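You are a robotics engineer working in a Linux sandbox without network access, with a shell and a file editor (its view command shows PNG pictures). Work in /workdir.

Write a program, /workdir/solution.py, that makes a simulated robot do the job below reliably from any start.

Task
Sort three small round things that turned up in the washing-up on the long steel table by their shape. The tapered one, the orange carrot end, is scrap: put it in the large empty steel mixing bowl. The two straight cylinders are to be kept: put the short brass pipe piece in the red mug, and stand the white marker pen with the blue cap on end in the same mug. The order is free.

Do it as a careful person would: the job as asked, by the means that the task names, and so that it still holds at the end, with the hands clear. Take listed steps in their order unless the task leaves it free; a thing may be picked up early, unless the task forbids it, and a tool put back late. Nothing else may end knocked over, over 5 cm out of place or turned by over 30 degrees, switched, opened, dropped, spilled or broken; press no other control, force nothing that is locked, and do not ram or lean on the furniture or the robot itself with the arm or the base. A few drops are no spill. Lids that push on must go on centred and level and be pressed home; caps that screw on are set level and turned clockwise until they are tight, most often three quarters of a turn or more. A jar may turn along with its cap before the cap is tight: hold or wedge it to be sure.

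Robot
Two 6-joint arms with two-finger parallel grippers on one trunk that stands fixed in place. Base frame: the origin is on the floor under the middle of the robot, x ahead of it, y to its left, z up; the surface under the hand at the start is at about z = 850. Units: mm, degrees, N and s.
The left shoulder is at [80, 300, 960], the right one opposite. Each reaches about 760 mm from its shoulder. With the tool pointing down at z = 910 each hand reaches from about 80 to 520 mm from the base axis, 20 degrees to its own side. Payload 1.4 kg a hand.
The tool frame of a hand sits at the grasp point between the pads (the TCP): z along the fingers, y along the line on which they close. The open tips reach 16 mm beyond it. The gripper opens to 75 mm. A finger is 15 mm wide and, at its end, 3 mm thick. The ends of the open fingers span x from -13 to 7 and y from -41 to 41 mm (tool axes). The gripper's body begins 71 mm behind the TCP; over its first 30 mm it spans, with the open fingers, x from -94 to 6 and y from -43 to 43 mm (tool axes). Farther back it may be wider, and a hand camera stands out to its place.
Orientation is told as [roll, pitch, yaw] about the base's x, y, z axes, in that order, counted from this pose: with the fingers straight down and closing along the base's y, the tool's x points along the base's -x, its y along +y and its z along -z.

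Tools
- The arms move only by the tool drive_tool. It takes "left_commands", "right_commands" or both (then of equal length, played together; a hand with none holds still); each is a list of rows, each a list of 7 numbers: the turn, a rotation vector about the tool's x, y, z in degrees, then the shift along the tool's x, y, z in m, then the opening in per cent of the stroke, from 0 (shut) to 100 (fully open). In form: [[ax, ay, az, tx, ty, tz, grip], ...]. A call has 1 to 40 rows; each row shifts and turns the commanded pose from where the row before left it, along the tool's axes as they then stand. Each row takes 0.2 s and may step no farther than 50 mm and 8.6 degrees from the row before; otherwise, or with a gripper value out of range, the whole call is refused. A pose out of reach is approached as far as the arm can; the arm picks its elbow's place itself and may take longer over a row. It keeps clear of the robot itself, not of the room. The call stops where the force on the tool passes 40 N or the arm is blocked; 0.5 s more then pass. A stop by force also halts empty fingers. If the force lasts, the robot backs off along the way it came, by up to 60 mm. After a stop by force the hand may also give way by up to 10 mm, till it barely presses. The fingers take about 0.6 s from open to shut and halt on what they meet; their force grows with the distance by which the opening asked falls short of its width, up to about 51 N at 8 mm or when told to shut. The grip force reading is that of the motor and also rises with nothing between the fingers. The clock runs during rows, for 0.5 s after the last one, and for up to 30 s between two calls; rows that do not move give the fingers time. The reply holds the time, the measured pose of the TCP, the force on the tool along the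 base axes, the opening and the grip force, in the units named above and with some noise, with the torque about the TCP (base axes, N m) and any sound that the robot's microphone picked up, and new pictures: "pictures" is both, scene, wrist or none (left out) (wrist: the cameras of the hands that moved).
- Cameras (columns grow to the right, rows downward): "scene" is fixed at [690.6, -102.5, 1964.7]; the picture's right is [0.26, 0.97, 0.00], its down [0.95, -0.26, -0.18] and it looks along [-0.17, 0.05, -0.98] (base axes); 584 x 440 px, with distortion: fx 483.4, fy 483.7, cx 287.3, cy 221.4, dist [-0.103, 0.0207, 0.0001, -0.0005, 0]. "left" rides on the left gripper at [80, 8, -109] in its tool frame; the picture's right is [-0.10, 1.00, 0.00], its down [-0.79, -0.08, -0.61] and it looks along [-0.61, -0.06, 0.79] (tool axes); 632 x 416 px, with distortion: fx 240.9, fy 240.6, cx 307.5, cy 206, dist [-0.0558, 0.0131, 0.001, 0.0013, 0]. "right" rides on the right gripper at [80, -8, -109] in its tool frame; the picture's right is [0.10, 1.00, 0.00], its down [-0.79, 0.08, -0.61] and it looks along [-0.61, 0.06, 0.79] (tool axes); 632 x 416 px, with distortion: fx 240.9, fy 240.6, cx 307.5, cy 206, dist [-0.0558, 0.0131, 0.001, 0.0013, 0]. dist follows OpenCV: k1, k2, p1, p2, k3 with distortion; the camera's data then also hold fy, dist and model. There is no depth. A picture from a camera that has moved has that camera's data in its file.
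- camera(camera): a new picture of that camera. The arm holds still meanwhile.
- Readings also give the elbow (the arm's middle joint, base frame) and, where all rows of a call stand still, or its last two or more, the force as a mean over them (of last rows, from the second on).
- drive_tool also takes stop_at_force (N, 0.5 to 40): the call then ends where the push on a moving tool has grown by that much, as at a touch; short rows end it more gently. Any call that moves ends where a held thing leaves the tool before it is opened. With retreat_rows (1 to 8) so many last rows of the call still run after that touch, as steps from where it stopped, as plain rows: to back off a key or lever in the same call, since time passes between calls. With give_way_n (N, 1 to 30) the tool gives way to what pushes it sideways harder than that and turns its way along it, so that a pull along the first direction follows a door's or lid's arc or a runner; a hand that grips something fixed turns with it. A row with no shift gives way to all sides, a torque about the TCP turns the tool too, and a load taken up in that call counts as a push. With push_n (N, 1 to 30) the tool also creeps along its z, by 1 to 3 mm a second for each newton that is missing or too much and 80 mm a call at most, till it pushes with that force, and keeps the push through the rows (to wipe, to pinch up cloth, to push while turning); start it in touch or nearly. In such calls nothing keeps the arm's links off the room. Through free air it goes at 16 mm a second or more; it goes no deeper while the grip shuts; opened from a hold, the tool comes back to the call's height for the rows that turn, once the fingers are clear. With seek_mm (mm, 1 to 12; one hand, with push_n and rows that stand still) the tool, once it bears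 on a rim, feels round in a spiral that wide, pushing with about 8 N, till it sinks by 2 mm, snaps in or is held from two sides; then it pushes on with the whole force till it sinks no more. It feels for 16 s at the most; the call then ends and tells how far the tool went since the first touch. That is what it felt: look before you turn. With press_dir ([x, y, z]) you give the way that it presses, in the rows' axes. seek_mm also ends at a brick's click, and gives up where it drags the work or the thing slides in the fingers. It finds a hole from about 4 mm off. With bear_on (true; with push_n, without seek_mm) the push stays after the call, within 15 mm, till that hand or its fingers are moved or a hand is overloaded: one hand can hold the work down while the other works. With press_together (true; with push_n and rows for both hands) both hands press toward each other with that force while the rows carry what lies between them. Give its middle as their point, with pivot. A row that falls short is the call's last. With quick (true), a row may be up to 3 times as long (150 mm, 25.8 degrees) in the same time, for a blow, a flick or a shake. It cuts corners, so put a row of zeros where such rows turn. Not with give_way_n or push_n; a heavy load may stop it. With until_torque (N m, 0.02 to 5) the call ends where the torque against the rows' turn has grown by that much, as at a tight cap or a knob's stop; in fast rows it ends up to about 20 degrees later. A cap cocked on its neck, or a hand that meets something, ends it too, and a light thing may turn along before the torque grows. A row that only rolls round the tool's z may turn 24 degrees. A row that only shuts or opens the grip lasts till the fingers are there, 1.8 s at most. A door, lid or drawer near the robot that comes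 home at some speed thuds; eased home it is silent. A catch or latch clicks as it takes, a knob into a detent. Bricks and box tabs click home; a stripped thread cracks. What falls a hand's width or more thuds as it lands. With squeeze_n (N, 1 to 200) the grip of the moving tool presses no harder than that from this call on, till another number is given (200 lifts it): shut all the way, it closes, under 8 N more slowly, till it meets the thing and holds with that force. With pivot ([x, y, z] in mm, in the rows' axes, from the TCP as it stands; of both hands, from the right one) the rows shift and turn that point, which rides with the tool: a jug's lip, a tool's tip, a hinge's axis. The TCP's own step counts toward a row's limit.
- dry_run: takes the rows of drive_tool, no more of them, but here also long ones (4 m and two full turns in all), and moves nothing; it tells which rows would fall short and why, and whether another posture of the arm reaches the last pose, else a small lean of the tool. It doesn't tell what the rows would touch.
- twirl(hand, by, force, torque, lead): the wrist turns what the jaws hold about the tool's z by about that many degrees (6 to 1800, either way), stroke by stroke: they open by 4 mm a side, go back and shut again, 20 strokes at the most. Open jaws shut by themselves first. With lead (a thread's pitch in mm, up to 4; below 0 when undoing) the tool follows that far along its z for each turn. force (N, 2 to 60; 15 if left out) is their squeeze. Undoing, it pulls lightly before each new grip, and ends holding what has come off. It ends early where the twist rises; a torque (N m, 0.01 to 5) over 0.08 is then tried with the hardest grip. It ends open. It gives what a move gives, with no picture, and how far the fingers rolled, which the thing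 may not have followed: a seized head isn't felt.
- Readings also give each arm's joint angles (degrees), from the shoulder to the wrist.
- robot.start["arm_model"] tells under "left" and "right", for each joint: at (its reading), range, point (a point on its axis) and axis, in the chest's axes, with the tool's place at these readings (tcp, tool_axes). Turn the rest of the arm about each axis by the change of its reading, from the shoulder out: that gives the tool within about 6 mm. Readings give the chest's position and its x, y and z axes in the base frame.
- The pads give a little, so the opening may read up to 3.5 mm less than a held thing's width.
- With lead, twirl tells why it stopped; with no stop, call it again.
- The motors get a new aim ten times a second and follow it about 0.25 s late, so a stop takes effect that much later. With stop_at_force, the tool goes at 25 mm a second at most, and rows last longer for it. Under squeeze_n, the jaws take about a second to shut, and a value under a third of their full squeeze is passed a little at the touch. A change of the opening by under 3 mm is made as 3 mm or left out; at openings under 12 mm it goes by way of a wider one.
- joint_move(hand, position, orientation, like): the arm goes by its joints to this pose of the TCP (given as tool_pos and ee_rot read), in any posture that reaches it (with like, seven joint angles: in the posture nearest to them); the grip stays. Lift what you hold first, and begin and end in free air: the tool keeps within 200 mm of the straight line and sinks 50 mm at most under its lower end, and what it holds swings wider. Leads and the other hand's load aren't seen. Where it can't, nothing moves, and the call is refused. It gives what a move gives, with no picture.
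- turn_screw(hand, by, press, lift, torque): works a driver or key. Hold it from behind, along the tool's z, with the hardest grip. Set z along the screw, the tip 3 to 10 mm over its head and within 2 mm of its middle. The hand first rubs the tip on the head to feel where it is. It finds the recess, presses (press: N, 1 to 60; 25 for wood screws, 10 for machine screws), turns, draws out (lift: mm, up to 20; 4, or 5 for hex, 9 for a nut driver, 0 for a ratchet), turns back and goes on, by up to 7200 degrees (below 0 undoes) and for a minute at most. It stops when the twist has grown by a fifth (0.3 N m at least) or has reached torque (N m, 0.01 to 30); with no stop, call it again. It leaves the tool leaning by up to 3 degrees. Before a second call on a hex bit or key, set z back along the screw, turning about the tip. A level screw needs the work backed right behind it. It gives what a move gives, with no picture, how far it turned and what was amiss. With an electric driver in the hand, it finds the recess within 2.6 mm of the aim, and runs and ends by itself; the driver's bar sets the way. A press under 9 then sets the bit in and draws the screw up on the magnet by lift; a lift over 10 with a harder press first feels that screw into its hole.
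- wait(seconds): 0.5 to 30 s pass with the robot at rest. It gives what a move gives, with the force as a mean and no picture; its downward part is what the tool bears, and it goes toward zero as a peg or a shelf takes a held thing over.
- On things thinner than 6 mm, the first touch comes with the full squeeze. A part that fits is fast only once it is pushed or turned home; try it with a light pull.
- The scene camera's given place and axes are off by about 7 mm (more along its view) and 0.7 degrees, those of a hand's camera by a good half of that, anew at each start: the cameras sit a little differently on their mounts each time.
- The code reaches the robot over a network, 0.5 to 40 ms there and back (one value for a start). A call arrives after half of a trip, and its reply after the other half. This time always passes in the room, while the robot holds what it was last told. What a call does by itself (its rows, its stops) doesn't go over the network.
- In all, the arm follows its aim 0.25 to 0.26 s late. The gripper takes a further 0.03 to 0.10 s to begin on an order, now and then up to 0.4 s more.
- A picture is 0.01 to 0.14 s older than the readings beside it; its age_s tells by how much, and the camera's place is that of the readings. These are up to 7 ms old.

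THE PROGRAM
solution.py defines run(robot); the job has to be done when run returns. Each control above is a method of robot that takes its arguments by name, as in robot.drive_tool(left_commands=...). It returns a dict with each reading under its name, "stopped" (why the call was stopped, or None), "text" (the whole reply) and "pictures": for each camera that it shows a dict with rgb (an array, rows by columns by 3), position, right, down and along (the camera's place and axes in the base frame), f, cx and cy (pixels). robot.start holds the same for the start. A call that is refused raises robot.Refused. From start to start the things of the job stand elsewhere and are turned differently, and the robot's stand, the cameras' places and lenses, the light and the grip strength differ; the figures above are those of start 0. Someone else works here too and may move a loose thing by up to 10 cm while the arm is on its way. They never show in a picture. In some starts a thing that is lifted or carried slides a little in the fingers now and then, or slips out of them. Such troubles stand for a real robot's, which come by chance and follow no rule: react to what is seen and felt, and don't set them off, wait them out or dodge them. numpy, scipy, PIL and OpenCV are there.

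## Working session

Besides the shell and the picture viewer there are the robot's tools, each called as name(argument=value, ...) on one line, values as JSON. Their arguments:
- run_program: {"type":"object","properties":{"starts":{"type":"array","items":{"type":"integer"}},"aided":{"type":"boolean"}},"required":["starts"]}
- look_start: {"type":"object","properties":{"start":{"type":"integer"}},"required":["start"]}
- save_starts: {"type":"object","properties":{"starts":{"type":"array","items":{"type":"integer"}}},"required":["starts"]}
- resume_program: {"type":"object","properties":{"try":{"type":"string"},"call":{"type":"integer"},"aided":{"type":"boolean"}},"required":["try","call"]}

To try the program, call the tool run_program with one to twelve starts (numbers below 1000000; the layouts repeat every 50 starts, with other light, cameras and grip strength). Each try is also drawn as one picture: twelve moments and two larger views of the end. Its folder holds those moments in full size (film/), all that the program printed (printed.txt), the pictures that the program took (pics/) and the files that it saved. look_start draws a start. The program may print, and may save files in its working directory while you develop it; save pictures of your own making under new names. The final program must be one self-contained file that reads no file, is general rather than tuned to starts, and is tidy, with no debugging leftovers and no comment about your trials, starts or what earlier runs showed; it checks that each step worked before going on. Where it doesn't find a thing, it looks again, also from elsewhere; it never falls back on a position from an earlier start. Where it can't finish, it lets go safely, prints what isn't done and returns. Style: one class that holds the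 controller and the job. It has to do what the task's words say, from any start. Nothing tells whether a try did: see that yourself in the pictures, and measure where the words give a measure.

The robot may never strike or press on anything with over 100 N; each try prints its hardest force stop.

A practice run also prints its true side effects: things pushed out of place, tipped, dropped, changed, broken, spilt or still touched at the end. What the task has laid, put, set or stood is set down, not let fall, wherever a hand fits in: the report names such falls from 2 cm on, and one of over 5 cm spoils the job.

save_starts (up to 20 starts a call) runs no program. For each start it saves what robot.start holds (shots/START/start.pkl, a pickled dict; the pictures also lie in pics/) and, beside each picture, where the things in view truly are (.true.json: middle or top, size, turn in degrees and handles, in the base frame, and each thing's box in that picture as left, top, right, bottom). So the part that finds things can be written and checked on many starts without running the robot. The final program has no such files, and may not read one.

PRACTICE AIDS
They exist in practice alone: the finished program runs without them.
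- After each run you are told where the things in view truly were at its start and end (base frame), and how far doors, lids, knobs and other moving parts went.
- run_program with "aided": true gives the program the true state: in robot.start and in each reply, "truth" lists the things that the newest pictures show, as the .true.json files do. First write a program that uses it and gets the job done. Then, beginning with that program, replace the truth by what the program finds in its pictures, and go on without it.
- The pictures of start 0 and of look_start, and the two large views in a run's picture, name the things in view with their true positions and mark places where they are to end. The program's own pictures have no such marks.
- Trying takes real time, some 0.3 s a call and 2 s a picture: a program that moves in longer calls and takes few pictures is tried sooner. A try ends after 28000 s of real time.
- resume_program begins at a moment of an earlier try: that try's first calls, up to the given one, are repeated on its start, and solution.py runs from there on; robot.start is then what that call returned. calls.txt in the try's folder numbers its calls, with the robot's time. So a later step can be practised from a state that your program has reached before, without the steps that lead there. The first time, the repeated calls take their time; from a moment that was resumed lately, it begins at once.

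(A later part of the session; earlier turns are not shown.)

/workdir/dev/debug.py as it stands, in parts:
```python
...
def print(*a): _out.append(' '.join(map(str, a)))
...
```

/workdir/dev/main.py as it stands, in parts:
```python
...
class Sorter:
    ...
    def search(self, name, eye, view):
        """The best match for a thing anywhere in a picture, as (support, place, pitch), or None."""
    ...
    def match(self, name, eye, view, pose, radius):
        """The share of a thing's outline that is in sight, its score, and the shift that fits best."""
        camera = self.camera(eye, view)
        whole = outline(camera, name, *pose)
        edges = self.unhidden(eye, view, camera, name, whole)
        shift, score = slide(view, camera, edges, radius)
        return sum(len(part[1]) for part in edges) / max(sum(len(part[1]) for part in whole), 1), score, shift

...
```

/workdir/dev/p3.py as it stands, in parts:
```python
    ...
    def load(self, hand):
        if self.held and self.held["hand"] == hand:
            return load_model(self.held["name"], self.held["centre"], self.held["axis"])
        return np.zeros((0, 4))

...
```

run_program(starts=[49,81,157,166,131,107], aided=true)

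```text
start 49: the program ran to its end; ended at 485 s after 254 calls; force stops 0; side effects: none; picture: runs/038_start49/film.png
truly, at the start (base frame, mm): carrot end middle [478.0, -5.0, 867.0], turned 28.0 degrees; large mixing bowl middle [558.0, -325.0, 908.0], turned -90.0 degrees; brass nipple middle [529.0, 41.0, 870.0], turned -100.0 degrees; mug middle [617.0, -30.0, 896.0], turned -69.0 degrees; marker pen middle [611.0, 202.0, 859.0], turned 150.0 degrees; brass stand middle [762.0, -245.0, 970.0], turned -82.0 degrees; stemmed glass middle [715.0, -505.0, 918.0], turned -90.0 degrees; sanitiser spray middle [550.0, 570.0, 985.0], turned 0.0 degrees; table spoon middle [820.0, -355.0, 1000.0], turned -110.0 degrees; table fork middle [820.0, -366.0, 986.0], turned -96.0 degrees; teaspoon middle [815.0, -391.0, 971.0], turned -86.0 degrees; table fork middle [811.0, -402.0, 1004.0], turned -68.0 degrees; table spoon middle [827.0, -398.0, 959.0], turned -65.0 degrees; serving spoon middle [687.0, -599.0, 1004.0], turned 99.0 degrees; teaspoon middle [829.0, -411.0, 990.0], turned -63.0 degrees; teaspoon middle [847.0, -378.0, 1005.0], turned 86.0 degrees
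truly, at the end (base frame, mm): carrot end middle [556.0, -321.0, 871.0], turned -45.0 degrees; large mixing bowl middle [558.0, -325.0, 908.0], turned -90.0 degrees; brass nipple middle [627.0, -2.0, 877.0], turned -48.0 degrees; mug middle [620.0, -28.0, 896.0], turned -71.0 degrees; marker pen middle [608.0, -8.0, 921.0], turned 119.0 degrees; sanitiser spray middle [550.0, 570.0, 985.0], turned 0.0 degrees; griddle turner middle [573.0, -695.0, 996.0], turned -75.0 degrees; serving spoon middle [634.0, -657.0, 1000.0], turned 119.0 degrees; serving spoon middle [650.0, -622.0, 993.0], turned 136.0 degrees; serving spoon middle [687.0, -599.0, 1004.0], turned 99.0 degrees; serving spoon middle [658.0, -684.0, 997.0], turned 92.0 degrees; long tongs middle [494.0, -677.0, 863.0], turned -77.0 degrees; serving spoon middle [699.0, -625.0, 983.0], turned 75.0 degrees; tongs arm middle [543.0, -690.0, 860.0], turned to -0.0 degrees (shut 0.0, open 14.0); serving spoon middle [685.0, -707.0, 1000.0], turned -66.0 degrees; serving spoon middle [722.0, -694.0, 996.0], turned -10.0 degrees
truly, parts that move: tongs arm turns from 0 (shut) to 14 (open) degrees: -0 at the start, -0 to -0 on the way, -0 at the end; sanitiser spray trigger turns from 0 (shut) to 20 (open) degrees: -0 at the start, -0 to -0 on the way, -0 at the end
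['Setback: the left hand is held up', 'Setback: the left hand is held up']

start 81: the program ran to its end; ended at 491 s after 248 calls; force stops 0; side effects: none; picture: runs/038_start81/film.png
truly, at the start (base frame, mm): carrot end middle [543.0, -8.0, 867.0], turned 75.0 degrees; large mixing bowl middle [558.0, -275.0, 908.0], turned -90.0 degrees; brass nipple middle [639.0, 14.0, 870.0], turned -60.0 degrees; mug middle [605.0, 126.0, 896.0], turned -93.0 degrees; marker pen middle [643.0, 302.0, 859.0], turned -53.0 degrees; stemmed glass middle [715.0, -455.0, 918.0], turned -90.0 degrees; brass stand middle [762.0, -195.0, 970.0], turned -82.0 degrees; long tongs middle [494.0, -627.0, 863.0], turned -77.0 degrees; teaspoon middle [815.0, -341.0, 971.0], turned -86.0 degrees; table spoon middle [820.0, -305.0, 1000.0], turned -110.0 degrees; serving spoon middle [687.0, -549.0, 1004.0], turned 99.0 degrees; table fork middle [820.0, -316.0, 986.0], turned -96.0 degrees; tongs arm middle [543.0, -640.0, 860.0], turned to -0.0 degrees (shut 0.0, open 14.0); serving spoon middle [650.0, -572.0, 993.0], turned 136.0 degrees; table fork middle [811.0, -352.0, 1004.0], turned -68.0 degrees; griddle turner middle [573.0, -645.0, 996.0], turned -75.0 degrees
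truly, at the end (base frame, mm): carrot end middle [550.0, -274.0, 871.0], turned 71.0 degrees; large mixing bowl middle [558.0, -275.0, 908.0], turned -90.0 degrees; brass nipple middle [607.0, 141.0, 877.0], turned -82.0 degrees; mug middle [601.0, 125.0, 896.0], turned -89.0 degrees; marker pen middle [581.0, 138.0, 924.0], turned 6.0 degrees; sanitiser spray trigger middle [513.0, 620.0, 1075.0], turned to -0.0 degrees (shut 0.0, open 20.0); griddle turner middle [573.0, -645.0, 996.0], turned -75.0 degrees; serving spoon middle [634.0, -607.0, 1000.0], turned 119.0 degrees; sanitiser spray middle [550.0, 620.0, 985.0], turned 0.0 degrees; serving spoon middle [650.0, -572.0, 993.0], turned 136.0 degrees; serving spoon middle [658.0, -634.0, 997.0], turned 92.0 degrees; serving spoon middle [687.0, -549.0, 1004.0], turned 99.0 degrees; long tongs middle [494.0, -627.0, 863.0], turned -77.0 degrees; tongs arm middle [543.0, -640.0, 860.0], turned to -0.0 degrees (shut 0.0, open 14.0); serving spoon middle [699.0, -575.0, 983.0], turned 75.0 degrees; serving spoon middle [685.0, -657.0, 1000.0], turned -66.0 degrees
truly, parts that move: tongs arm turns from 0 (shut) to 14 (open) degrees: -0 at the start, -0 to -0 on the way, -0 at the end; sanitiser spray trigger turns from 0 (shut) to 20 (open) degrees: -0 at the start, -0 to -0 on the way, -0 at the end
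['Setback: the left hand is held up']

start 157: the program ran to its end; ended at 440 s after 218 calls; force stops 0; side effects: none; picture: runs/038_start157/film.png
truly, at the start (base frame, mm): carrot end middle [470.0, -52.0, 867.0], turned 76.0 degrees; large mixing bowl middle [558.0, -325.0, 908.0], turned -90.0 degrees; brass nipple middle [595.0, 73.0, 870.0], turned -84.0 degrees; mug middle [614.0, -30.0, 896.0], turned 154.0 degrees; marker pen middle [584.0, 173.0, 859.0], turned -18.0 degrees; brass stand middle [762.0, -245.0, 970.0], turned -82.0 degrees; stemmed glass middle [715.0, -505.0, 918.0], turned -90.0 degrees; sanitiser spray middle [550.0, 570.0, 985.0], turned 0.0 degrees; table spoon middle [820.0, -355.0, 1000.0], turned -110.0 degrees; table fork middle [820.0, -366.0, 986.0], turned -96.0 degrees; teaspoon middle [815.0, -391.0, 971.0], turned -86.0 degrees; table fork middle [811.0, -402.0, 1004.0], turned -68.0 degrees; table spoon middle [827.0, -398.0, 959.0], turned -65.0 degrees; table fork middle [863.0, -379.0, 961.0], turned 114.0 degrees; serving spoon middle [687.0, -599.0, 1004.0], turned 99.0 degrees; teaspoon middle [829.0, -411.0, 990.0], turned -63.0 degrees
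truly, at the end (base frame, mm): carrot end middle [557.0, -325.0, 871.0], turned 82.0 degrees; large mixing bowl middle [558.0, -325.0, 908.0], turned -90.0 degrees; brass nipple middle [624.0, -46.0, 880.0], turned -64.0 degrees; mug middle [615.0, -30.0, 896.0], turned 153.0 degrees; marker pen middle [653.0, -34.0, 924.0], turned 129.0 degrees; sanitiser spray middle [550.0, 570.0, 985.0], turned 0.0 degrees; griddle turner middle [573.0, -695.0, 996.0], turned -75.0 degrees; serving spoon middle [634.0, -657.0, 1000.0], turned 119.0 degrees; serving spoon middle [650.0, -622.0, 993.0], turned 136.0 degrees; serving spoon middle [687.0, -599.0, 1004.0], turned 99.0 degrees; serving spoon middle [658.0, -684.0, 997.0], turned 92.0 degrees; long tongs middle [494.0, -677.0, 863.0], turned -77.0 degrees; serving spoon middle [699.0, -625.0, 983.0], turned 75.0 degrees; tongs arm middle [543.0, -690.0, 860.0], turned to -0.0 degrees (shut 0.0, open 14.0); serving spoon middle [685.0, -707.0, 1000.0], turned -66.0 degrees; sponge middle [547.0, 752.0, 866.0]
truly, parts that move: tongs arm turns from 0 (shut) to 14 (open) degrees: -0 at the start, -0 to -0 on the way, -0 at the end; sanitiser spray trigger turns from 0 (shut) to 20 (open) degrees: -0 at the start, -0 to -0 on the way, -0 at the end
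[]

start 166: the program ran to its end; ended at 342 s after 174 calls; force stops 0; side effects: none; picture: runs/038_start166/film.png
truly, at the start (base frame, mm): carrot end middle [528.0, -25.0, 867.0], turned 142.0 degrees; large mixing bowl middle [608.0, -275.0, 908.0], turned -90.0 degrees; brass nipple middle [524.0, 104.0, 870.0], turned 166.0 degrees; mug middle [664.0, -11.0, 896.0], turned -159.0 degrees; marker pen middle [555.0, 263.0, 859.0], turned -50.0 degrees; sanitiser spray middle [600.0, 620.0, 985.0], turned 0.0 degrees; long tongs middle [544.0, -627.0, 863.0], turned -77.0 degrees; sanitiser spray trigger middle [563.0, 620.0, 1075.0], turned to -0.0 degrees (shut 0.0, open 20.0); tongs arm middle [593.0, -640.0, 860.0], turned to -0.0 degrees (shut 0.0, open 14.0)
truly, at the end (base frame, mm): carrot end middle [610.0, -275.0, 871.0], turned 124.0 degrees; large mixing bowl middle [608.0, -275.0, 908.0], turned -90.0 degrees; brass nipple middle [691.0, -4.0, 877.0], turned -174.0 degrees; mug middle [661.0, -15.0, 896.0], turned -162.0 degrees; marker pen middle [662.0, -20.0, 923.0], turned -6.0 degrees; sanitiser spray trigger middle [563.0, 620.0, 1075.0], turned to -0.0 degrees (shut 0.0, open 20.0); griddle turner middle [623.0, -645.0, 996.0], turned -75.0 degrees; serving spoon middle [684.0, -607.0, 1000.0], turned 119.0 degrees; sanitiser spray middle [600.0, 620.0, 985.0], turned 0.0 degrees; serving spoon middle [700.0, -572.0, 993.0], turned 136.0 degrees; long tongs middle [544.0, -627.0, 863.0], turned -77.0 degrees; serving spoon middle [708.0, -634.0, 997.0], turned 92.0 degrees; serving spoon middle [737.0, -549.0, 1004.0], turned 99.0 degrees; tongs arm middle [593.0, -640.0, 860.0], turned to -0.0 degrees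 (shut 0.0, open 14.0); serving spoon middle [749.0, -575.0, 983.0], turned 75.0 degrees; serving spoon middle [735.0, -657.0, 1000.0], turned -65.0 degrees
truly, parts that move: sanitiser spray trigger turns from 0 (shut) to 20 (open) degrees: -0 at the start, -0 to -0 on the way, -0 at the end; tongs arm turns from 0 (shut) to 14 (open) degrees: -0 at the start, -0 to -0 on the way, -0 at the end
[]

start 131: the program ran to its end; ended at 374 s after 185 calls; force stops 0; side effects: none; picture: runs/038_start131/film.png
truly, at the start (base frame, mm): carrot end middle [543.0, -8.0, 867.0], turned 75.0 degrees; large mixing bowl middle [558.0, -275.0, 908.0], turned -90.0 degrees; brass nipple middle [639.0, 14.0, 870.0], turned -60.0 degrees; mug middle [605.0, 126.0, 896.0], turned -93.0 degrees; marker pen middle [643.0, 302.0, 859.0], turned -53.0 degrees; stemmed glass middle [715.0, -455.0, 918.0], turned -90.0 degrees; brass stand middle [762.0, -195.0, 970.0], turned -82.0 degrees; long tongs middle [494.0, -627.0, 863.0], turned -77.0 degrees; teaspoon middle [815.0, -341.0, 971.0], turned -86.0 degrees; table spoon middle [820.0, -305.0, 1000.0], turned -110.0 degrees; serving spoon middle [687.0, -549.0, 1004.0], turned 99.0 degrees; table fork middle [820.0, -316.0, 986.0], turned -96.0 degrees; tongs arm middle [543.0, -640.0, 860.0], turned to -0.0 degrees (shut 0.0, open 14.0); serving spoon middle [650.0, -572.0, 993.0], turned 136.0 degrees; table fork middle [811.0, -352.0, 1004.0], turned -68.0 degrees; griddle turner middle [573.0, -645.0, 996.0], turned -75.0 degrees
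truly, at the end (base frame, mm): carrot end middle [555.0, -279.0, 871.0], turned 74.0 degrees; large mixing bowl middle [558.0, -275.0, 908.0], turned -90.0 degrees; brass nipple middle [607.0, 144.0, 877.0], turned -84.0 degrees; mug middle [610.0, 122.0, 896.0], turned -88.0 degrees; marker pen middle [613.0, 117.0, 939.0], turned 123.0 degrees; griddle turner middle [573.0, -645.0, 996.0], turned -75.0 degrees; sanitiser spray middle [550.0, 620.0, 985.0], turned 0.0 degrees; serving spoon middle [634.0, -607.0, 1000.0], turned 119.0 degrees; serving spoon middle [650.0, -572.0, 993.0], turned 136.0 degrees; serving spoon middle [658.0, -634.0, 997.0], turned 92.0 degrees; serving spoon middle [687.0, -549.0, 1004.0], turned 99.0 degrees; long tongs middle [494.0, -627.0, 863.0], turned -77.0 degrees; tongs arm middle [543.0, -640.0, 860.0], turned to -0.0 degrees (shut 0.0, open 14.0); serving spoon middle [699.0, -575.0, 983.0], turned 75.0 degrees; serving spoon middle [685.0, -657.0, 1000.0], turned -66.0 degrees; serving spoon middle [722.0, -644.0, 996.0], turned -10.0 degrees
truly, parts that move: tongs arm turns from 0 (shut) to 14 (open) degrees: -0 at the start, -0 to -0 on the way, -0 at the end; sanitiser spray trigger turns from 0 (shut) to 20 (open) degrees: -0 at the start, -0 to -0 on the way, -0 at the end
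[]

start 107: the program ran to its end; ended at 529 s after 243 calls; force stops 0; side effects: none; picture: runs/038_start107/film.png
truly, at the start (base frame, mm): carrot end middle [470.0, -52.0, 867.0], turned 76.0 degrees; large mixing bowl middle [558.0, -325.0, 908.0], turned -90.0 degrees; brass nipple middle [595.0, 73.0, 870.0], turned -84.0 degrees; mug middle [614.0, -30.0, 896.0], turned 154.0 degrees; marker pen middle [584.0, 173.0, 859.0], turned -18.0 degrees; brass stand middle [762.0, -245.0, 970.0], turned -82.0 degrees; stemmed glass middle [715.0, -505.0, 918.0], turned -90.0 degrees; sanitiser spray middle [550.0, 570.0, 985.0], turned 0.0 degrees; table spoon middle [820.0, -355.0, 1000.0], turned -110.0 degrees; table fork middle [820.0, -366.0, 986.0], turned -96.0 degrees; teaspoon middle [815.0, -391.0, 971.0], turned -86.0 degrees; table fork middle [811.0, -402.0, 1004.0], turned -68.0 degrees; table spoon middle [827.0, -398.0, 959.0], turned -65.0 degrees; serving spoon middle [687.0, -599.0, 1004.0], turned 99.0 degrees; teaspoon middle [829.0, -411.0, 990.0], turned -63.0 degrees; teaspoon middle [847.0, -378.0, 1005.0], turned 86.0 degrees
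truly, at the end (base frame, mm): carrot end middle [559.0, -331.0, 871.0], turned 69.0 degrees; large mixing bowl middle [558.0, -325.0, 908.0], turned -90.0 degrees; brass nipple middle [620.0, -41.0, 879.0], turned -70.0 degrees; mug middle [614.0, -30.0, 896.0], turned 154.0 degrees; marker pen middle [619.0, -43.0, 928.0], turned 19.0 degrees; griddle turner middle [573.0, -695.0, 996.0], turned -75.0 degrees; serving spoon middle [634.0, -657.0, 1000.0], turned 119.0 degrees; serving spoon middle [650.0, -622.0, 993.0], turned 136.0 degrees; serving spoon middle [687.0, -599.0, 1004.0], turned 99.0 degrees; long tongs middle [494.0, -677.0, 863.0], turned -77.0 degrees; serving spoon middle [699.0, -625.0, 983.0], turned 75.0 degrees; tongs arm middle [543.0, -690.0, 860.0], turned to -0.0 degrees (shut 0.0, open 14.0); serving spoon middle [685.0, -707.0, 1000.0], turned -65.0 degrees; tall steel pot middle [691.0, -649.0, 950.0], turned -90.0 degrees; stemmed glass middle [715.0, -505.0, 918.0], turned -90.0 degrees; serving spoon middle [722.0, -694.0, 996.0], turned -10.0 degrees
truly, parts that move: tongs arm turns from 0 (shut) to 14 (open) degrees: -0 at the start, -0 to -0 on the way, -0 at the end; sanitiser spray trigger turns from 0 (shut) to 20 (open) degrees: -0 at the start, -0 to -0 on the way, -0 at the end
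['Setback: a move of the right arm ended early (stopped in row 6 (right hand): the held thing left the tool; the commanded pose is now the measured one)']
```

```bash
cd /workdir; for s in 131 49 81; do echo "=== $s"; grep "masses" runs/038_start$s/out.txt | tail -4;  awk '/APPROACH .* pen->mug/{f=1} f' runs/038_start$s/out.txt | grep -E "APPROACH|SIDE|Setback|  ->" | cut -c1-150; done; cd dev; cat > /tmp/pp.py <<'E'
import sys,pickle,numpy as np
np.set_printoptions(precision=0,suppress=True,linewidth=200)
L=pickle.load(open(f'../runs/{sys.argv[1]}/log.pkl','rb')); L=[l for l in L if l[0]!='look']
last=None
for i,l in enumerate(L):
    T={t['name']:t for t in l[2].get('truth') or []}
    if l[2].get('pictures') and 'mug' in T and 'brass nipple' in T and i>int(sys.argv[2]):
        m=np.array(T['mug']['centre'])-17*np.array([np.cos(np.radians(T['mug']['yaw'])),np.sin(np.radians(T['mug']['yaw'])),0])
        print(i,'mug',m[:2],'pipe',T['brass nipple']['centre']-m,T['brass nipple'].get('tilt'),'pen',(T['marker pen']['centre']-m,T['marker pen'].get('tilt')) if 'marker pen' in T else '')
E
python3 /tmp/pp.py 038_start131 150
```

```text
=== 131
    mug masses {} true [  33.1 -129.   -26. ]
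    mug masses {} true [  33.1 -129.   -26. ]
    mug masses {'pipe': array([0., 5.])} true [ -2.3   4.  -19. ]
    mug masses {'pipe': array([-1.,  6.]), 'pen': array([0., 0.])} true [ -2.4   5.  -19. ]
[127] APPROACH left pen->mug sc=7.5 p=[611.7 341.3 867.3] az=-242 tilt=-30 way=[-15.5  28.6  56.3] q=[  16.   63.   44.   67.  -28. -105.] op=42.2 yaw
  -> True
[149] APPROACH left mug-> sc=8.4 p=[594.3 129.7 976.9] az=-30 tilt=64 way=[  0.  25. 105.] q=[-15.  25.  96.  -4. -13.   6.] op=None yaw=0.0 stroke=No
    SIDE c=[43.  -0.9 32.4] ax=[87.3 -0.9 48.8] foot=[ -0.7   2.5 106.4] relerr=[-0.7  3.6 -2.2] (0.0s)
    SIDE c=[46.8 -0.9 34.3] ax=[87.5 -1.2 48.5] foot=[ -0.7 -11.5  70.7] relerr=[-0.   2.6 -7.8] (1.6s)
    SIDE c=[47.5 -1.  34.3] ax=[87.4 -1.3 48.6] foot=[  0.5 -19.9  50.2] relerr=[-0.1  2.2 -8.4] (0.0s)
  -> True
    SIDE c=[49.2 -1.  31.2] ax=[88.8 -1.3 46. ] foot=[  4.3 -18.3   7.5] relerr=[ 0.3  3.1 -9.2] (0.0s)
=== 49
    mug masses {} true [-81.9  55.1 -26. ]
    mug masses {} true [-81.9  55.1 -26. ]
    mug masses {'pipe': array([17.,  7.])} true [ 13.8   6.  -19. ]
    mug masses {'pipe': array([13., 11.]), 'pen': array([0., 0.])} true [ 12.5   9.9 -19. ]
[130] APPROACH left pen->mug sc=11.1 p=[575.9 234.3 867.8] az=-250 tilt=-24 way=[-6.3 16.8 62.5] q=[   4.   54.   60.   64.  -23. -107.] op=66.2 yaw=0
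  -> True
[154] APPROACH left mug-> sc=17.0 p=[593.5 -19.6 971.5] az=-30 tilt=64 way=[ 21.7  12.5 105. ] q=[-31.  41.  73.   6.   2.   1.] op=None yaw=0.0 strok
    SIDE c=[41.2  0.  26.9] ax=[-91.4   0.  -40.7] foot=[ -0.5   0.6 100.9] relerr=[-18.9 -10.8  16.4] (1.6s)
    SIDE c=[52.4  0.  34. ] ax=[-91.5  -0.  -40.4] foot=[-9.5 -7.2 60.4] relerr=[-9.1 -8.5 -1.2] (1.6s)
  -> False
[165] APPROACH left mug-> sc=17.7 p=[601.6 -22.5 984. ] az=-48 tilt=68 way=[  7.7  23.8 105. ] q=[-26.  43.  70.   5. -19.  10.] op=None yaw=0.0 strok
    SIDE c=[51.6 -0.  40.4] ax=[-90.   -0.  -43.5] foot=[  4.1  -7.1 100. ] relerr=[-11.3 -11.8  -0.6] (1.7s)
    SIDE c=[50.6  0.  35.2] ax=[-90.3  -0.  -43. ] foot=[-6.5 -8.9 77.2] relerr=[-9.  -9.9 -0.5] (1.7s)
    SIDE c=[51.9 -0.  33.9] ax=[-90.3  -0.  -42.9] foot=[ -4.2 -19.4  53.5] relerr=[-5.6 -4.5 -1.1] (1.6s)
Setback: the left hand is held up
[196] APPROACH left mug-> sc=19.1 p=[596.4  10.  981.3] az=6 tilt=76 way=[-10.2 -22.8 105. ] q=[-38.  41.  79.  -7.  43. -12.] op=None yaw=0.0 stroke=
    SIDE c=[55.2  2.7 27.7] ax=[-94.1  -1.9 -33.8] foot=[-13.1   2.7 101. ] relerr=[-4.5 -3.4 -2.9] (1.6s)
    SIDE c=[54.2  4.2 28.7] ax=[-92.6  -6.8 -37. ] foot=[ 6.9 16.5 74.4] relerr=[-2.3 -1.  -1.9] (1.6s)
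    SIDE c=[53.5  4.1 27.9] ax=[-92.3  -7.6 -37.8] foot=[ 9.5 21.6 54.3] relerr=[-1.2 -0.1 -2.1] (1.6s)
Setback: the left hand is held up
[223] APPROACH left mug-> sc=19.1 p=[606.8   2.8 978. ] az=-72 tilt=84 way=[ -7.7  23.8 105. ] q=[-17.  50.  73. -17. -54.  10.] op=None yaw=0.0 strok
    SIDE c=[53.3  2.4 29.7] ax=[-92.9  -6.1 -36.5] foot=[ -2.9  -2.9 104.5] relerr=[-3.5 -2.4 -1.5] (0.0s)
    SIDE c=[52.6  1.9 29.8] ax=[-93.   -4.9 -36.3] foot=[  2.7 -12.3  79.1] relerr=[-3.7 -2.4 -2. ] (1.6s)
    SIDE c=[52.5  1.7 29.5] ax=[-93.2  -4.5 -36. ] foot=[  7.  -23.7  52.8] relerr=[-3.5 -3.1 -1. ] (1.6s)
  -> True
    SIDE c=[51.7  1.6 27.3] ax=[-93.5  -4.5 -35.2] foot=[  7.6 -19.6   2.7] relerr=[-2.1  0.4 -1.1] (1.6s)
=== 81
    mug masses {} true [  33.1 -129.   -26. ]
    mug masses {'pipe': array([ 8., -1.])} true [  6.4   0.  -19. ]
    mug masses {'pipe': array([ 7., -1.])} true [  6.4   0.  -19. ]
    mug masses {'pipe': array([ 4., -2.]), 'pen': array([0., 0.])} true [  6.3  -1.  -19. ]
[167] APPROACH left pen->mug sc=18.3 p=[503.8 330.8 868.6] az=-97 tilt=-12 way=[-1.1 -9.  64.4] q=[-6. 40. 79. 61. 13. 91.] op=42.2 yaw=0.0 stroke=Non
  -> True
[186] APPROACH left mug-> sc=10.7 p=[583.1 146.2 967.4] az=-66 tilt=76 way=[ 24.9  -2.6 105. ] q=[ -2.  32.  93.  -6. -59.  26.] op=None yaw=0.0 strok
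    SIDE c=[40.8 -0.8 12.3] ax=[98.3 -0.6 18.4] foot=[ -0.1   4.7 109.1] relerr=[ 0.3  4.5 -1.5] (0.0s)
    SIDE c=[39.5 -0.8 12.2] ax=[98.1 -0.8 19.2] foot=[-12.6   0.6  74.8] relerr=[-1.   3.7 -0.8] (0.0s)
    SIDE c=[43.5 -0.1 12.2] ax=[98.5 -0.9 17.3] foot=[-19.6   6.   51.9] relerr=[ 1.   5.1 -2.7] (0.0s)
Setback: the left hand is held up
[216] APPROACH left mug-> sc=12.5 p=[582.5 137.8 968. ] az=6 tilt=76 way=[ 24.9   2.6 105. ] q=[-26.  24. 110. -27.  31.  -9.] op=None yaw=0.0 stroke=
    SIDE c=[42.  -0.4 21.6] ax=[98.1 -1.  19.6] foot=[ 11.8   1.6 105.4] relerr=[ 1.1  5.8 -3.2] (0.0s)
    SIDE c=[39.8 -0.5 21. ] ax=[97.9 -0.4 20.3] foot=[-13.   -0.1  76.7] relerr=[-0.1  3.3 -1.9] (0.0s)
    SIDE c=[43.4 -0.6 20.6] ax=[98.1 -0.2 19.4] foot=[-22.1  -2.7  53.7] relerr=[-1.1  1.  -2.9] (0.0s)
  -> True
    SIDE c=[41.8 -0.6 20.5] ax=[98.3 -0.2 18.4] foot=[-24.2  -2.9   3.9] relerr=[-3.8  1.7 -1.7] (1.5s)
153 mug [608. 145.] pipe [ -2.   4. -19.] 0 pen (array([ -3.,   1., 136.]), 93)
154 mug [608. 145.] pipe [ -2.   4. -19.] 0 pen (array([ -3.,   1., 136.]), 93)
157 mug [608. 145.] pipe [ -2.   4. -19.] 0 pen (array([ -3., -12., 106.]), 93)
158 mug [608. 145.] pipe [ -2.   4. -19.] 0 pen (array([ -3., -12., 106.]), 93)
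163 mug [608. 144.] pipe [ -2.   4. -19.] 0 pen (array([ -2., -20.,  86.]), 93)
164 mug [608. 144.] pipe [ -2.   4. -19.] 0 pen (array([ -2., -20.,  86.]), 93)
173 mug [609. 139.] pipe [ -2.   4. -19.] 0 pen (array([ -0., -19.,  44.]), 92)
185 mug [609. 139.] pipe [ -2.   5. -19.] 0 pen (array([  4., -22.,  43.]), 89)
```

View /workdir/runs/038_start131/film.png

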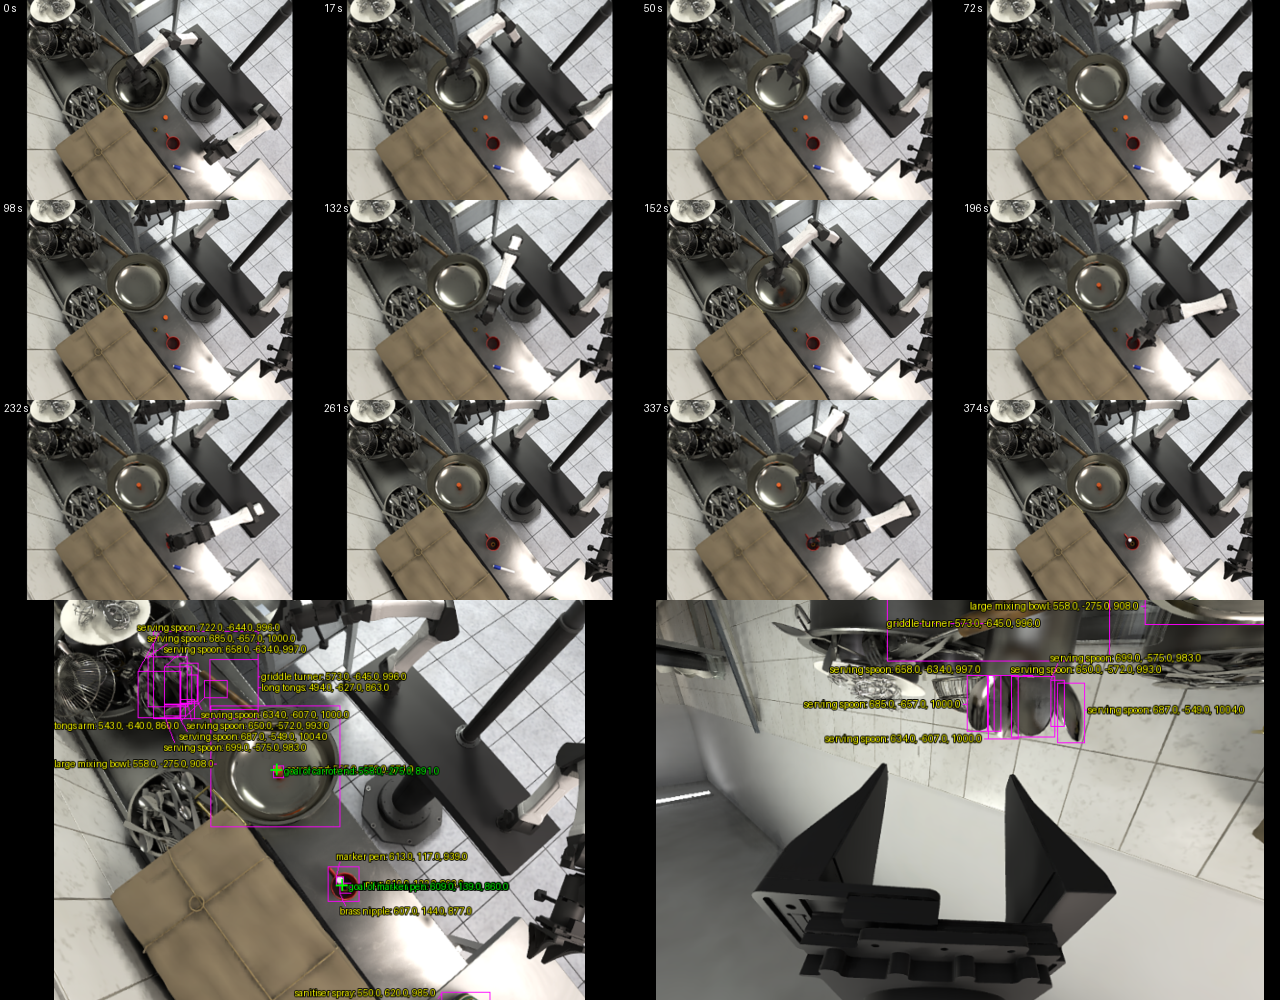

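```bash
cd /workdir/dev; sed -n '/^def deepest_in_mug/,/^def /p' p1.py; sed -n '/^def grasp_styles/,/^def /p' p1.py;  sed -n '/^def make_hold/,/^def /p' p1.py; cat > /tmp/land.py <<'E'
import sys,pickle,glob,re,numpy as np
np.set_printoptions(precision=0,suppress=True,linewidth=200)
rows=[]
for d in sorted(glob.glob('../runs/03[34678]_start*')):
    txt=open(d+'/out.txt').read().split('\n')
    L=[l for l in pickle.load(open(d+'/log.pkl','rb')) if l[0]!='look']
    ap=None; rel=None; holding=None
    for l in txt:
        m=re.match(r'\[(\d+)\] APPROACH (\w+) (\w+)->(\S*)',l)
        if m and m[3] in('pipe','pen','carrot'): holding=m[3]
        if m and m[3]=='mug' and holding=='pipe': ap=l; n=int(m[1])
        m=re.match(r'\[(\d+)\] opening (\w+) (2\d|3\d) ',l)
        if m and ap and rel is None and holding=='pipe': rel=int(m[1])
    if not rel: continue
    az=float(re.search(r'az=(-?\d+)',ap)[1]); tilt=re.search(r'tilt=(-?\d+)',ap)[1]
    def off(i):
        T={t['name']:t for t in L[i][2].get('truth') or []}
        if L[i][2].get('pictures') and 'mug' in T and 'brass nipple' in T:
            m=np.array(T['mug']['centre'])-17*np.array([np.cos(np.radians(T['mug']['yaw'])),np.sin(np.radians(T['mug']['yaw'])),0])
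            v=T['brass nipple']['centre']-m; c,s=np.cos(np.radians(az)),np.sin(np.radians(az))
            return np.array([c*v[0]+s*v[1],-s*v[0]+c*v[1],v[2]]),T['brass nipple'].get('tilt')
    before=next((off(i) for i in range(rel,0,-1) if off(i)),None); after=next((off(i) for i in range(rel+1,len(L)) if off(i)),None)
    pen=[t for l in L if l[2].get('pictures') for t in l[2].get('truth') or [] if t['name']=='marker pen'][-1]
    print(d[8:],'tilt',tilt,'via',before,'after',after,'pen z',pen['centre'][2],pen.get('tilt'))
E
python3 /tmp/land.py | sed 's/array//g'
```

```text
def deepest_in_mug(model, centre):
    """How far ahead of the mug's axis a load's centre goes, and how high, to get lowest; model is in room axes."""
    options = grid(np.arange(0.0, 21.0, 2.0), [0.0], np.arange(0.0, 60.0, 2.0))
    points = model[:, :3] - [centre[0], centre[1], model[:, 2].min() - MUG_FLOOR] + options[:, None]
    gap = (wall_gap(points, (0.0, 0.0), MUG_WALL) - model[:, 3]).min(1).reshape(11, -1)
    gap = np.minimum.accumulate(gap[:, ::-1], axis=1)[:, ::-1].ravel()
    return options[np.argmin(options[:, 2] - 0.1 * options[:, 0] + 100 * np.maximum(3.0 - gap, 0.0))]


# ---------------------------------------------------------------- kinematics

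def arm_base(hand):
def grasp_styles(name, axis, to_mug):
    """Kinds of grasp, as (shift, yaw, room between the fingers, cost, rows of the hand's azimuth, skew and roll).

    Fingers that close askew turn the pen into line. A short thing stays as it lies.
    """
    azimuths, skews = bearing(axis) + np.array([0.0, 180.0]), [-10, 0, 10]
    if name == "pen":
        return [(shift, 0.0, room, 0.0, grid(azimuths, angles, [0]))
                for shift in ([44.0, -44.0] if to_mug else [0.0, -25.0, -50.0])
                for room, angles in ((21.0, skews), (45.0, [-40, -30, -20, 20, 30, 40]))]
    if abs(axis[2]) > 0.5:
        azimuths, skews = AZIMUTHS, [0]
        holds = [(HALF_LENGTH[name] - 4.5, 0.0, 0.0)] if name == "pipe" else [(3.0, 0.0, 0.0), (9.0, 0.0, 2.0)]
    else:
        holds = [(shift, 0.0, 0.0) for shift in ([0.0, 13.0, -13.0] if name == "pipe" else [0.0])]
        holds += [(0.0, 90.0, 5.0)] + [(0.0, yaw, 9.0) for yaw in (-60.0, -30.0, 30.0, 60.0)]
    return [(shift, yaw, room, cost + tightness, grid(azimuths - yaw, skews, rolls)) for shift, yaw, cost in holds
            for room, tightness, rolls in ((22.0, 0.0, [0]), (13.0, 5.0, np.arange(-24, 25, 8)))]


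def ways_in(_, axes):
def make_hold(name, upright, tilt, shift, yaw):
    """A thing's centre and axis in the tool frame when gripped so far above or beyond its centre.

    A lying thing is turned by yaw from the way that the hand faces.
    """
    axes = tool_axes(0.0, np.float64(tilt))
    if upright:
        pad = np.array([2.0, 0.0, 8.0] if name == "pipe" else [0.0, 0.0, 3.0])
        return pad - shift * axes[2], axes[2]
    axis, lowest_tip = heading(yaw) @ axes, ((hand_model(0.0)[:40, :3] - PAD) @ axes[2]).min()
    return PAD - shift * axis - max(0.0, 3.0 - lowest_tip - LYING_HEIGHT[name]) * axes[2], axis


def grasp_styles(name, axis, to_mug):
033_start102 tilt 48 via (([ 8.,  2., 38.]), 1) after (([ 14.,   1., -19.]), 0) pen z 924.0 91
033_start104 tilt 40 via (([10.,  0., 33.]), 2) after (([ 14.,  -0., -19.]), 0) pen z 924.0 90
033_start112 tilt 48 via (([ 8., -1., 40.]), 1) after (([ 13.,   0., -19.]), 0) pen z 924.0 90
033_start123 tilt 48 via (([ 4.,  1., 41.]), 0) after (([ 14.,  -1., -19.]), 0) pen z 924.0 90
033_start124 tilt 48 via (([10.,  1., 37.]), 1) after (([ 13.,   1., -19.]), 0) pen z 924.0 90
033_start133 tilt 48 via (([ 7., -1., 36.]), 0) after (([ 11.,   2., -19.]), 0) pen z 924.0 90
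033_start134 tilt 56 via (([-2., -7., 41.]), 8) after (([  6.,  -3., -19.]), 0) pen z 924.0 90
033_start137 tilt 40 via (([ 5.,  1., 34.]), 4) after (([ 16.,  -0., -19.]), 0) pen z 924.0 89
033_start172 tilt 56 via (([ 8.,  3., 49.]), 1) after (([ 11.,   3., -19.]), 0) pen z 924.0 90
033_start184 tilt 56 via (([ 4., -4., 45.]), 1) after (([ 12.,  -5., -19.]), 0) pen z 924.0 90
033_start200 tilt 56 via (([ 8.,  2., 44.]), 2) after (([ 14.,   1., -19.]), 0) pen z 924.0 90
033_start81 tilt 48 via (([ 7.,  2., 39.]), 6) after (([  4.,  -0., -19.]), 0) pen z 924.0 90
034_start150 tilt 56 via (([ 7.,  1., 43.]), 1) after (([ 15.,   0., -19.]), 0) pen z 924.0 90
034_start151 tilt 32 via (([12., -2., 28.]), 3) after (([ 13.,  -3., -19.]), 0) pen z 924.0 90
034_start153 tilt 64 via (([10.,  1., 53.]), 9) after (([ 14.,   0., -19.]), 0) pen z 924.0 90
034_start155 tilt 48 via (([ 1.,  1., 35.]), 0) after (([  8.,   2., -19.]), 0) pen z 921.0 70
034_start156 tilt 48 via (([ 2., -1., 35.]), 1) after (([ 14.,   1., -19.]), 0) pen z 919.0 66
034_start157 tilt 48 via (([12., -0., 48.]), 5) after (([ -7.,  -6., -17.]), 47) pen z 929.0 89
034_start158 tilt 48 via (([13., -1., 39.]), 5) after (([ 15.,  -2., -19.]), 0) pen z 920.0 73
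034_start160 tilt 48 via (([ 5.,  0., 37.]), 2) after (([ 15.,   0., -19.]), 0) pen z 924.0 90
034_start161 tilt 48 via (([ 6., -0., 35.]), 0) after (([ 12.,   2., -19.]), 0) pen z 924.0 90
034_start163 tilt 48 via (([11.,  0., 39.]), 0) after (([ 11.,  -1., -19.]), 0) pen z 924.0 90
034_start164 tilt 56 via (([ 1.,  3., 43.]), 2) after (([ 13.,   0., -19.]), 0) pen z 924.0 90
034_start166 tilt 64 via (([ 5.,  0., 44.]), 9) after (([ 11.,   3., -19.]), 0) pen z 923.0 90
036_start49 tilt 48 via (([ 5., -1., 38.]), 1) after (([ 14.,  -1., -19.]), 0) pen z 923.0 111
037_start149 tilt 48 via (([10., -2., 41.]), 0) after (([ 16.,  -1., -19.]), 0) pen z 924.0 90
037_start151 tilt 32 via (([12., -2., 27.]), 3) after (([ 14.,   0., -19.]), 0) pen z 924.0 91
037_start157 tilt 48 via (([ 6., -0., 38.]), 6) after (([ -6.,  -1., -25.]), 90) pen z 920.0 116
037_start166 tilt 64 via (([ 9.,  0., 56.]), 7) after (([ 14.,   3., -19.]), 0) pen z 924.0 90
037_start167 tilt 40 via (([ 2., -0., 35.]), 2) after (([  7.,   3., -19.]), 0) pen z 921.0 70
037_start49 tilt 48 via (([ 8., -1., 44.]), 1) after (([ -3.,  -1., -19.]), 0) pen z 923.0 90
037_start81 tilt 40 via (([ 7.,  2., 35.]), 14) after (([  3.,   2., -19.]), 0) pen z 921.0 70
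037_start99 tilt 48 via (([ 8., -3., 38.]), 0) after (([ 15.,  -1., -19.]), 0) pen z 924.0 91
038_start107 tilt 48 via (([ 6., -2., 34.]), 7) after (([-10.,   1., -17.]), 47) pen z 928.0 120
038_start131 tilt 40 via (([ 4.,  0., 33.]), 14) after (([ -3.,   3., -19.]), 0) pen z 939.0 89
038_start157 tilt 48 via (([ 4., -0., 34.]), 7) after (([ -8.,  -3., -17.]), 41) pen z 924.0 87
038_start166 tilt 64 via (([ 7.,  2., 49.]), 9) after (([ 15.,   3., -19.]), 0) pen z 923.0 90
038_start49 tilt 48 via (([ 7.,  1., 38.]), 0) after (([ 15.,  -2., -19.]), 0) pen z 921.0 103
038_start81 tilt 40 via (([ 7.,  1., 35.]), 13) after (([  6.,   2., -19.]), 0) pen z 924.0 90
```

```bash
cd /workdir; for d in 038_start157 038_start107 037_start157 037_start49 038_start131; do echo "== $d"; awk '/APPROACH .* pipe->mug/{f=1} /APPROACH .* (pen|carrot)->/{f=0} f' runs/$d/out.txt | grep -E "APPROACH|held|opening|settle tol=2.0" | tail -8 | sed 's/gone=\[\] unsure=\[\]//' | cut -c1-210; done
```

```text
== 038_start157
[96] opening right 0 -> 22.0 f=41.0
[101] t=209 look right  mug[-0.7 -4.6] pen[ 0.  -4.9] | held c=[16.3  0.2 18.2] ax=[-80.9   0.1 -58.8] op=22.0 err=[ 2.5 -2.7  0.3] true=[559.  68. 921.] (0.4s)
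[101] APPROACH right mug-> sc=-7.2 p=[639.  -37.6 928. ] az=24 tilt=48 way=[-14.6  -6.5  68.2] q=[25. 56. 44. 32. -1. -2.] op=None yaw=0.0 stroke=None
[104] t=218 look right  mug[-0.3 -4.7] pen[ 0.8 -5.2] | held c=[16.3  0.3 18.2] ax=[-80.9   0.1 -58.8] op=22.0 err=[ 1.1 -3.3 -1.3] true=[624. -39. 977.] (0.6s)
[109] t=224 look right  mug[ 0.  -4.2] pen[ 1.1 -5.1] | held c=[15.9  0.1 18.1] ax=[-80.9   0.  -58.8] op=22.0 err=[ 1.4 -3.1 -0.8] true=[633. -36. 930.] (0.6s)
    settle tol=2.0 n=0 bias=[2.3 0.2 3. ] miss=[-0.6 -0.4  1.6] rot=[ 0.2 -0.3  0.1]
[113] opening right 29 -> 29.0 f=0.1
[122] opening left 42 -> 41.9 f=0.1
== 038_start107
[101] opening right 0 -> 21.9 f=42.5
[106] t=213 look right  mug[ 1.9 -3. ] pen[ 2.4 -3.2] | held c=[16.6  0.2 19.2] ax=[-80.8   0.2 -58.9] op=21.9 err=[ 3.9 -1.4 -0.2] true=[558.  69. 923.] (0.4s)
[106] APPROACH right mug-> sc=-6.2 p=[641.2 -36.2 928.8] az=24 tilt=48 way=[-14.6  -6.5  68.2] q=[25. 56. 44. 32. -1. -1.] op=None yaw=0.0 stroke=None
[109] t=223 look right  mug[ 2.1 -3.4] pen[ 3.1 -3.4] | held c=[16.4  0.1 19.1] ax=[-80.8   0.3 -58.9] op=21.9 err=[ 3.  -2.7 -0.1] true=[623. -39. 972.] (0.5s)
[113] t=228 look right  mug[ 2.3 -2.7] pen[ 3.  -3.3] | held c=[16.9  0.2 18.9] ax=[-80.9   0.  -58.8] op=21.9 err=[ 2.  -2.3 -0.9] true=[636. -37. 930.] (2.2s)
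    settle tol=2.0 n=0 bias=[2.7 1.3 5.2] miss=[ 0.2 -0.5  1.2] rot=[ 0.1 -0.2 -0.3]
[117] opening right 29 -> 28.9 f=0.0
[126] opening left 42 -> 42.0 f=0.0
== 037_start157
[107] opening right 0 -> 21.8 f=41.8
[111] t=244 look right  mug[-0.5 -4.3] pen[ 0.6 -4.9] | held c=[13.1 -0.2 16.5] ax=[-80.9  -0.1 -58.8] op=21.8 err=[ 1.1 -3.1  0.1] true=[541.  82. 892.] (0.5s)
[111] APPROACH right mug-> sc=-8.1 p=[638.3 -37.3 928.5] az=24 tilt=48 way=[-14.6  -6.5  68.2] q=[25. 56. 43. 33. -1. -2.] op=None yaw=0.0 stroke=None
[115] t=259 look right  mug[-0.1 -4.7] pen[ 1.1 -5.1] | held c=[13.1  0.1 16.3] ax=[-80.9  -0.3 -58.8] op=21.8 err=[ 0.2 -5.1 -0.4] true=[628. -37. 978.] (0.7s)
[119] t=263 look right  mug[ 0.3 -4.6] pen[ 1.3 -5. ] | held c=[13.2 -0.6 16.1] ax=[-80.9   0.  -58.8] op=21.8 err=[ 0.5 -5.  -0.3] true=[635. -35. 934.] (2.7s)
    settle tol=2.0 n=0 bias=[2.5 0.8 4.4] miss=[-0.3  0.7 -0.8] rot=[0.  0.2 0.2]
[123] opening right 29 -> 28.6 f=0.0
[132] opening left 42 -> 41.9 f=0.0
== 037_start49
[97] opening right 0 -> 30.7 f=43.1
[101] t=206 look right  mug[5.8 5.6] pen[6.5 5.1] | held c=[ 8.7  0.4 14.4] ax=[-74.3   0.2 -67. ] op=30.7 err=[ 6.6  4.6 -0.3] true=[545.  16. 915.] (0.5s)
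[101] APPROACH right mug-> sc=-12.1 p=[626.6  -3.4 928.8] az=30 tilt=48 way=[-24.7 -14.2  63.9] q=[27. 59. 38. 39.  3. -6.] op=None yaw=0.0 stroke=None
[105] t=217 look right  mug[5.  6.1] pen[5.  5.3] | held c=[ 8.7  0.5 14.5] ax=[-74.3   0.2 -67. ] op=30.7 err=[3.2 5.3 0.1] true=[605. -24. 970.] (0.6s)
[110] t=222 look right  mug[5.1 6. ] pen[5.  5.4] | held c=[ 8.7  0.5 14.5] ax=[-74.3   0.2 -67. ] op=30.7 err=[ 3.8  4.8 -0.6] true=[618. -11. 940.] (2.7s)
    settle tol=2.0 n=1 bias=[2.2 0.3 2.8] miss=[-1.   0.3 -1.2] rot=[0.  0.2 0.2]
[115] opening right 38 -> 37.7 f=0.1
[124] opening left 66 -> 66.1 f=0.0
== 038_start131
[100] opening left 0 -> 21.4 f=41.6
[105] t=222 look left  mug[-0.5  1.1] | held c=[15.1 -0.8 17.9] ax=[-80.9   0.1 -58.8] op=21.4 err=[-0.3 -1.7  0.7] true=[602.   8. 918.] (0.3s)
[105] APPROACH left mug-> sc=-7.8 p=[617.2 141.1 924.1] az=-18 tilt=40 way=[-12.9   4.2  68.7] q=[-16.  45.  60.  35.  -1.   1.] op=None yaw=0.0 stroke=None
[108] t=230 look left  mug[-0.1  1.4] pen[-2.   0.3] | held c=[15.  -0.7 17.9] ax=[-80.8   0.1 -58.9] op=21.4 err=[ 0.4  0.4 -1.4] true=[603. 144. 972.] (0.6s)
[112] t=235 look left  mug[0.  1.4] pen[-2.  -0.5] | held c=[15.  -0.7 17.9] ax=[-80.8   0.1 -58.9] op=21.4 err=[ 1.2  1.1 -1.8] true=[610. 142. 929.] (2.2s)
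    settle tol=2.0 n=2 bias=[ 2.7 -0.4  4. ] miss=[-0.8  1.1 -0.6] rot=[0.  0.2 0.1]
[118] opening left 28 -> 28.6 f=0.1
[127] opening left 42 -> 42.5 f=0.1
```

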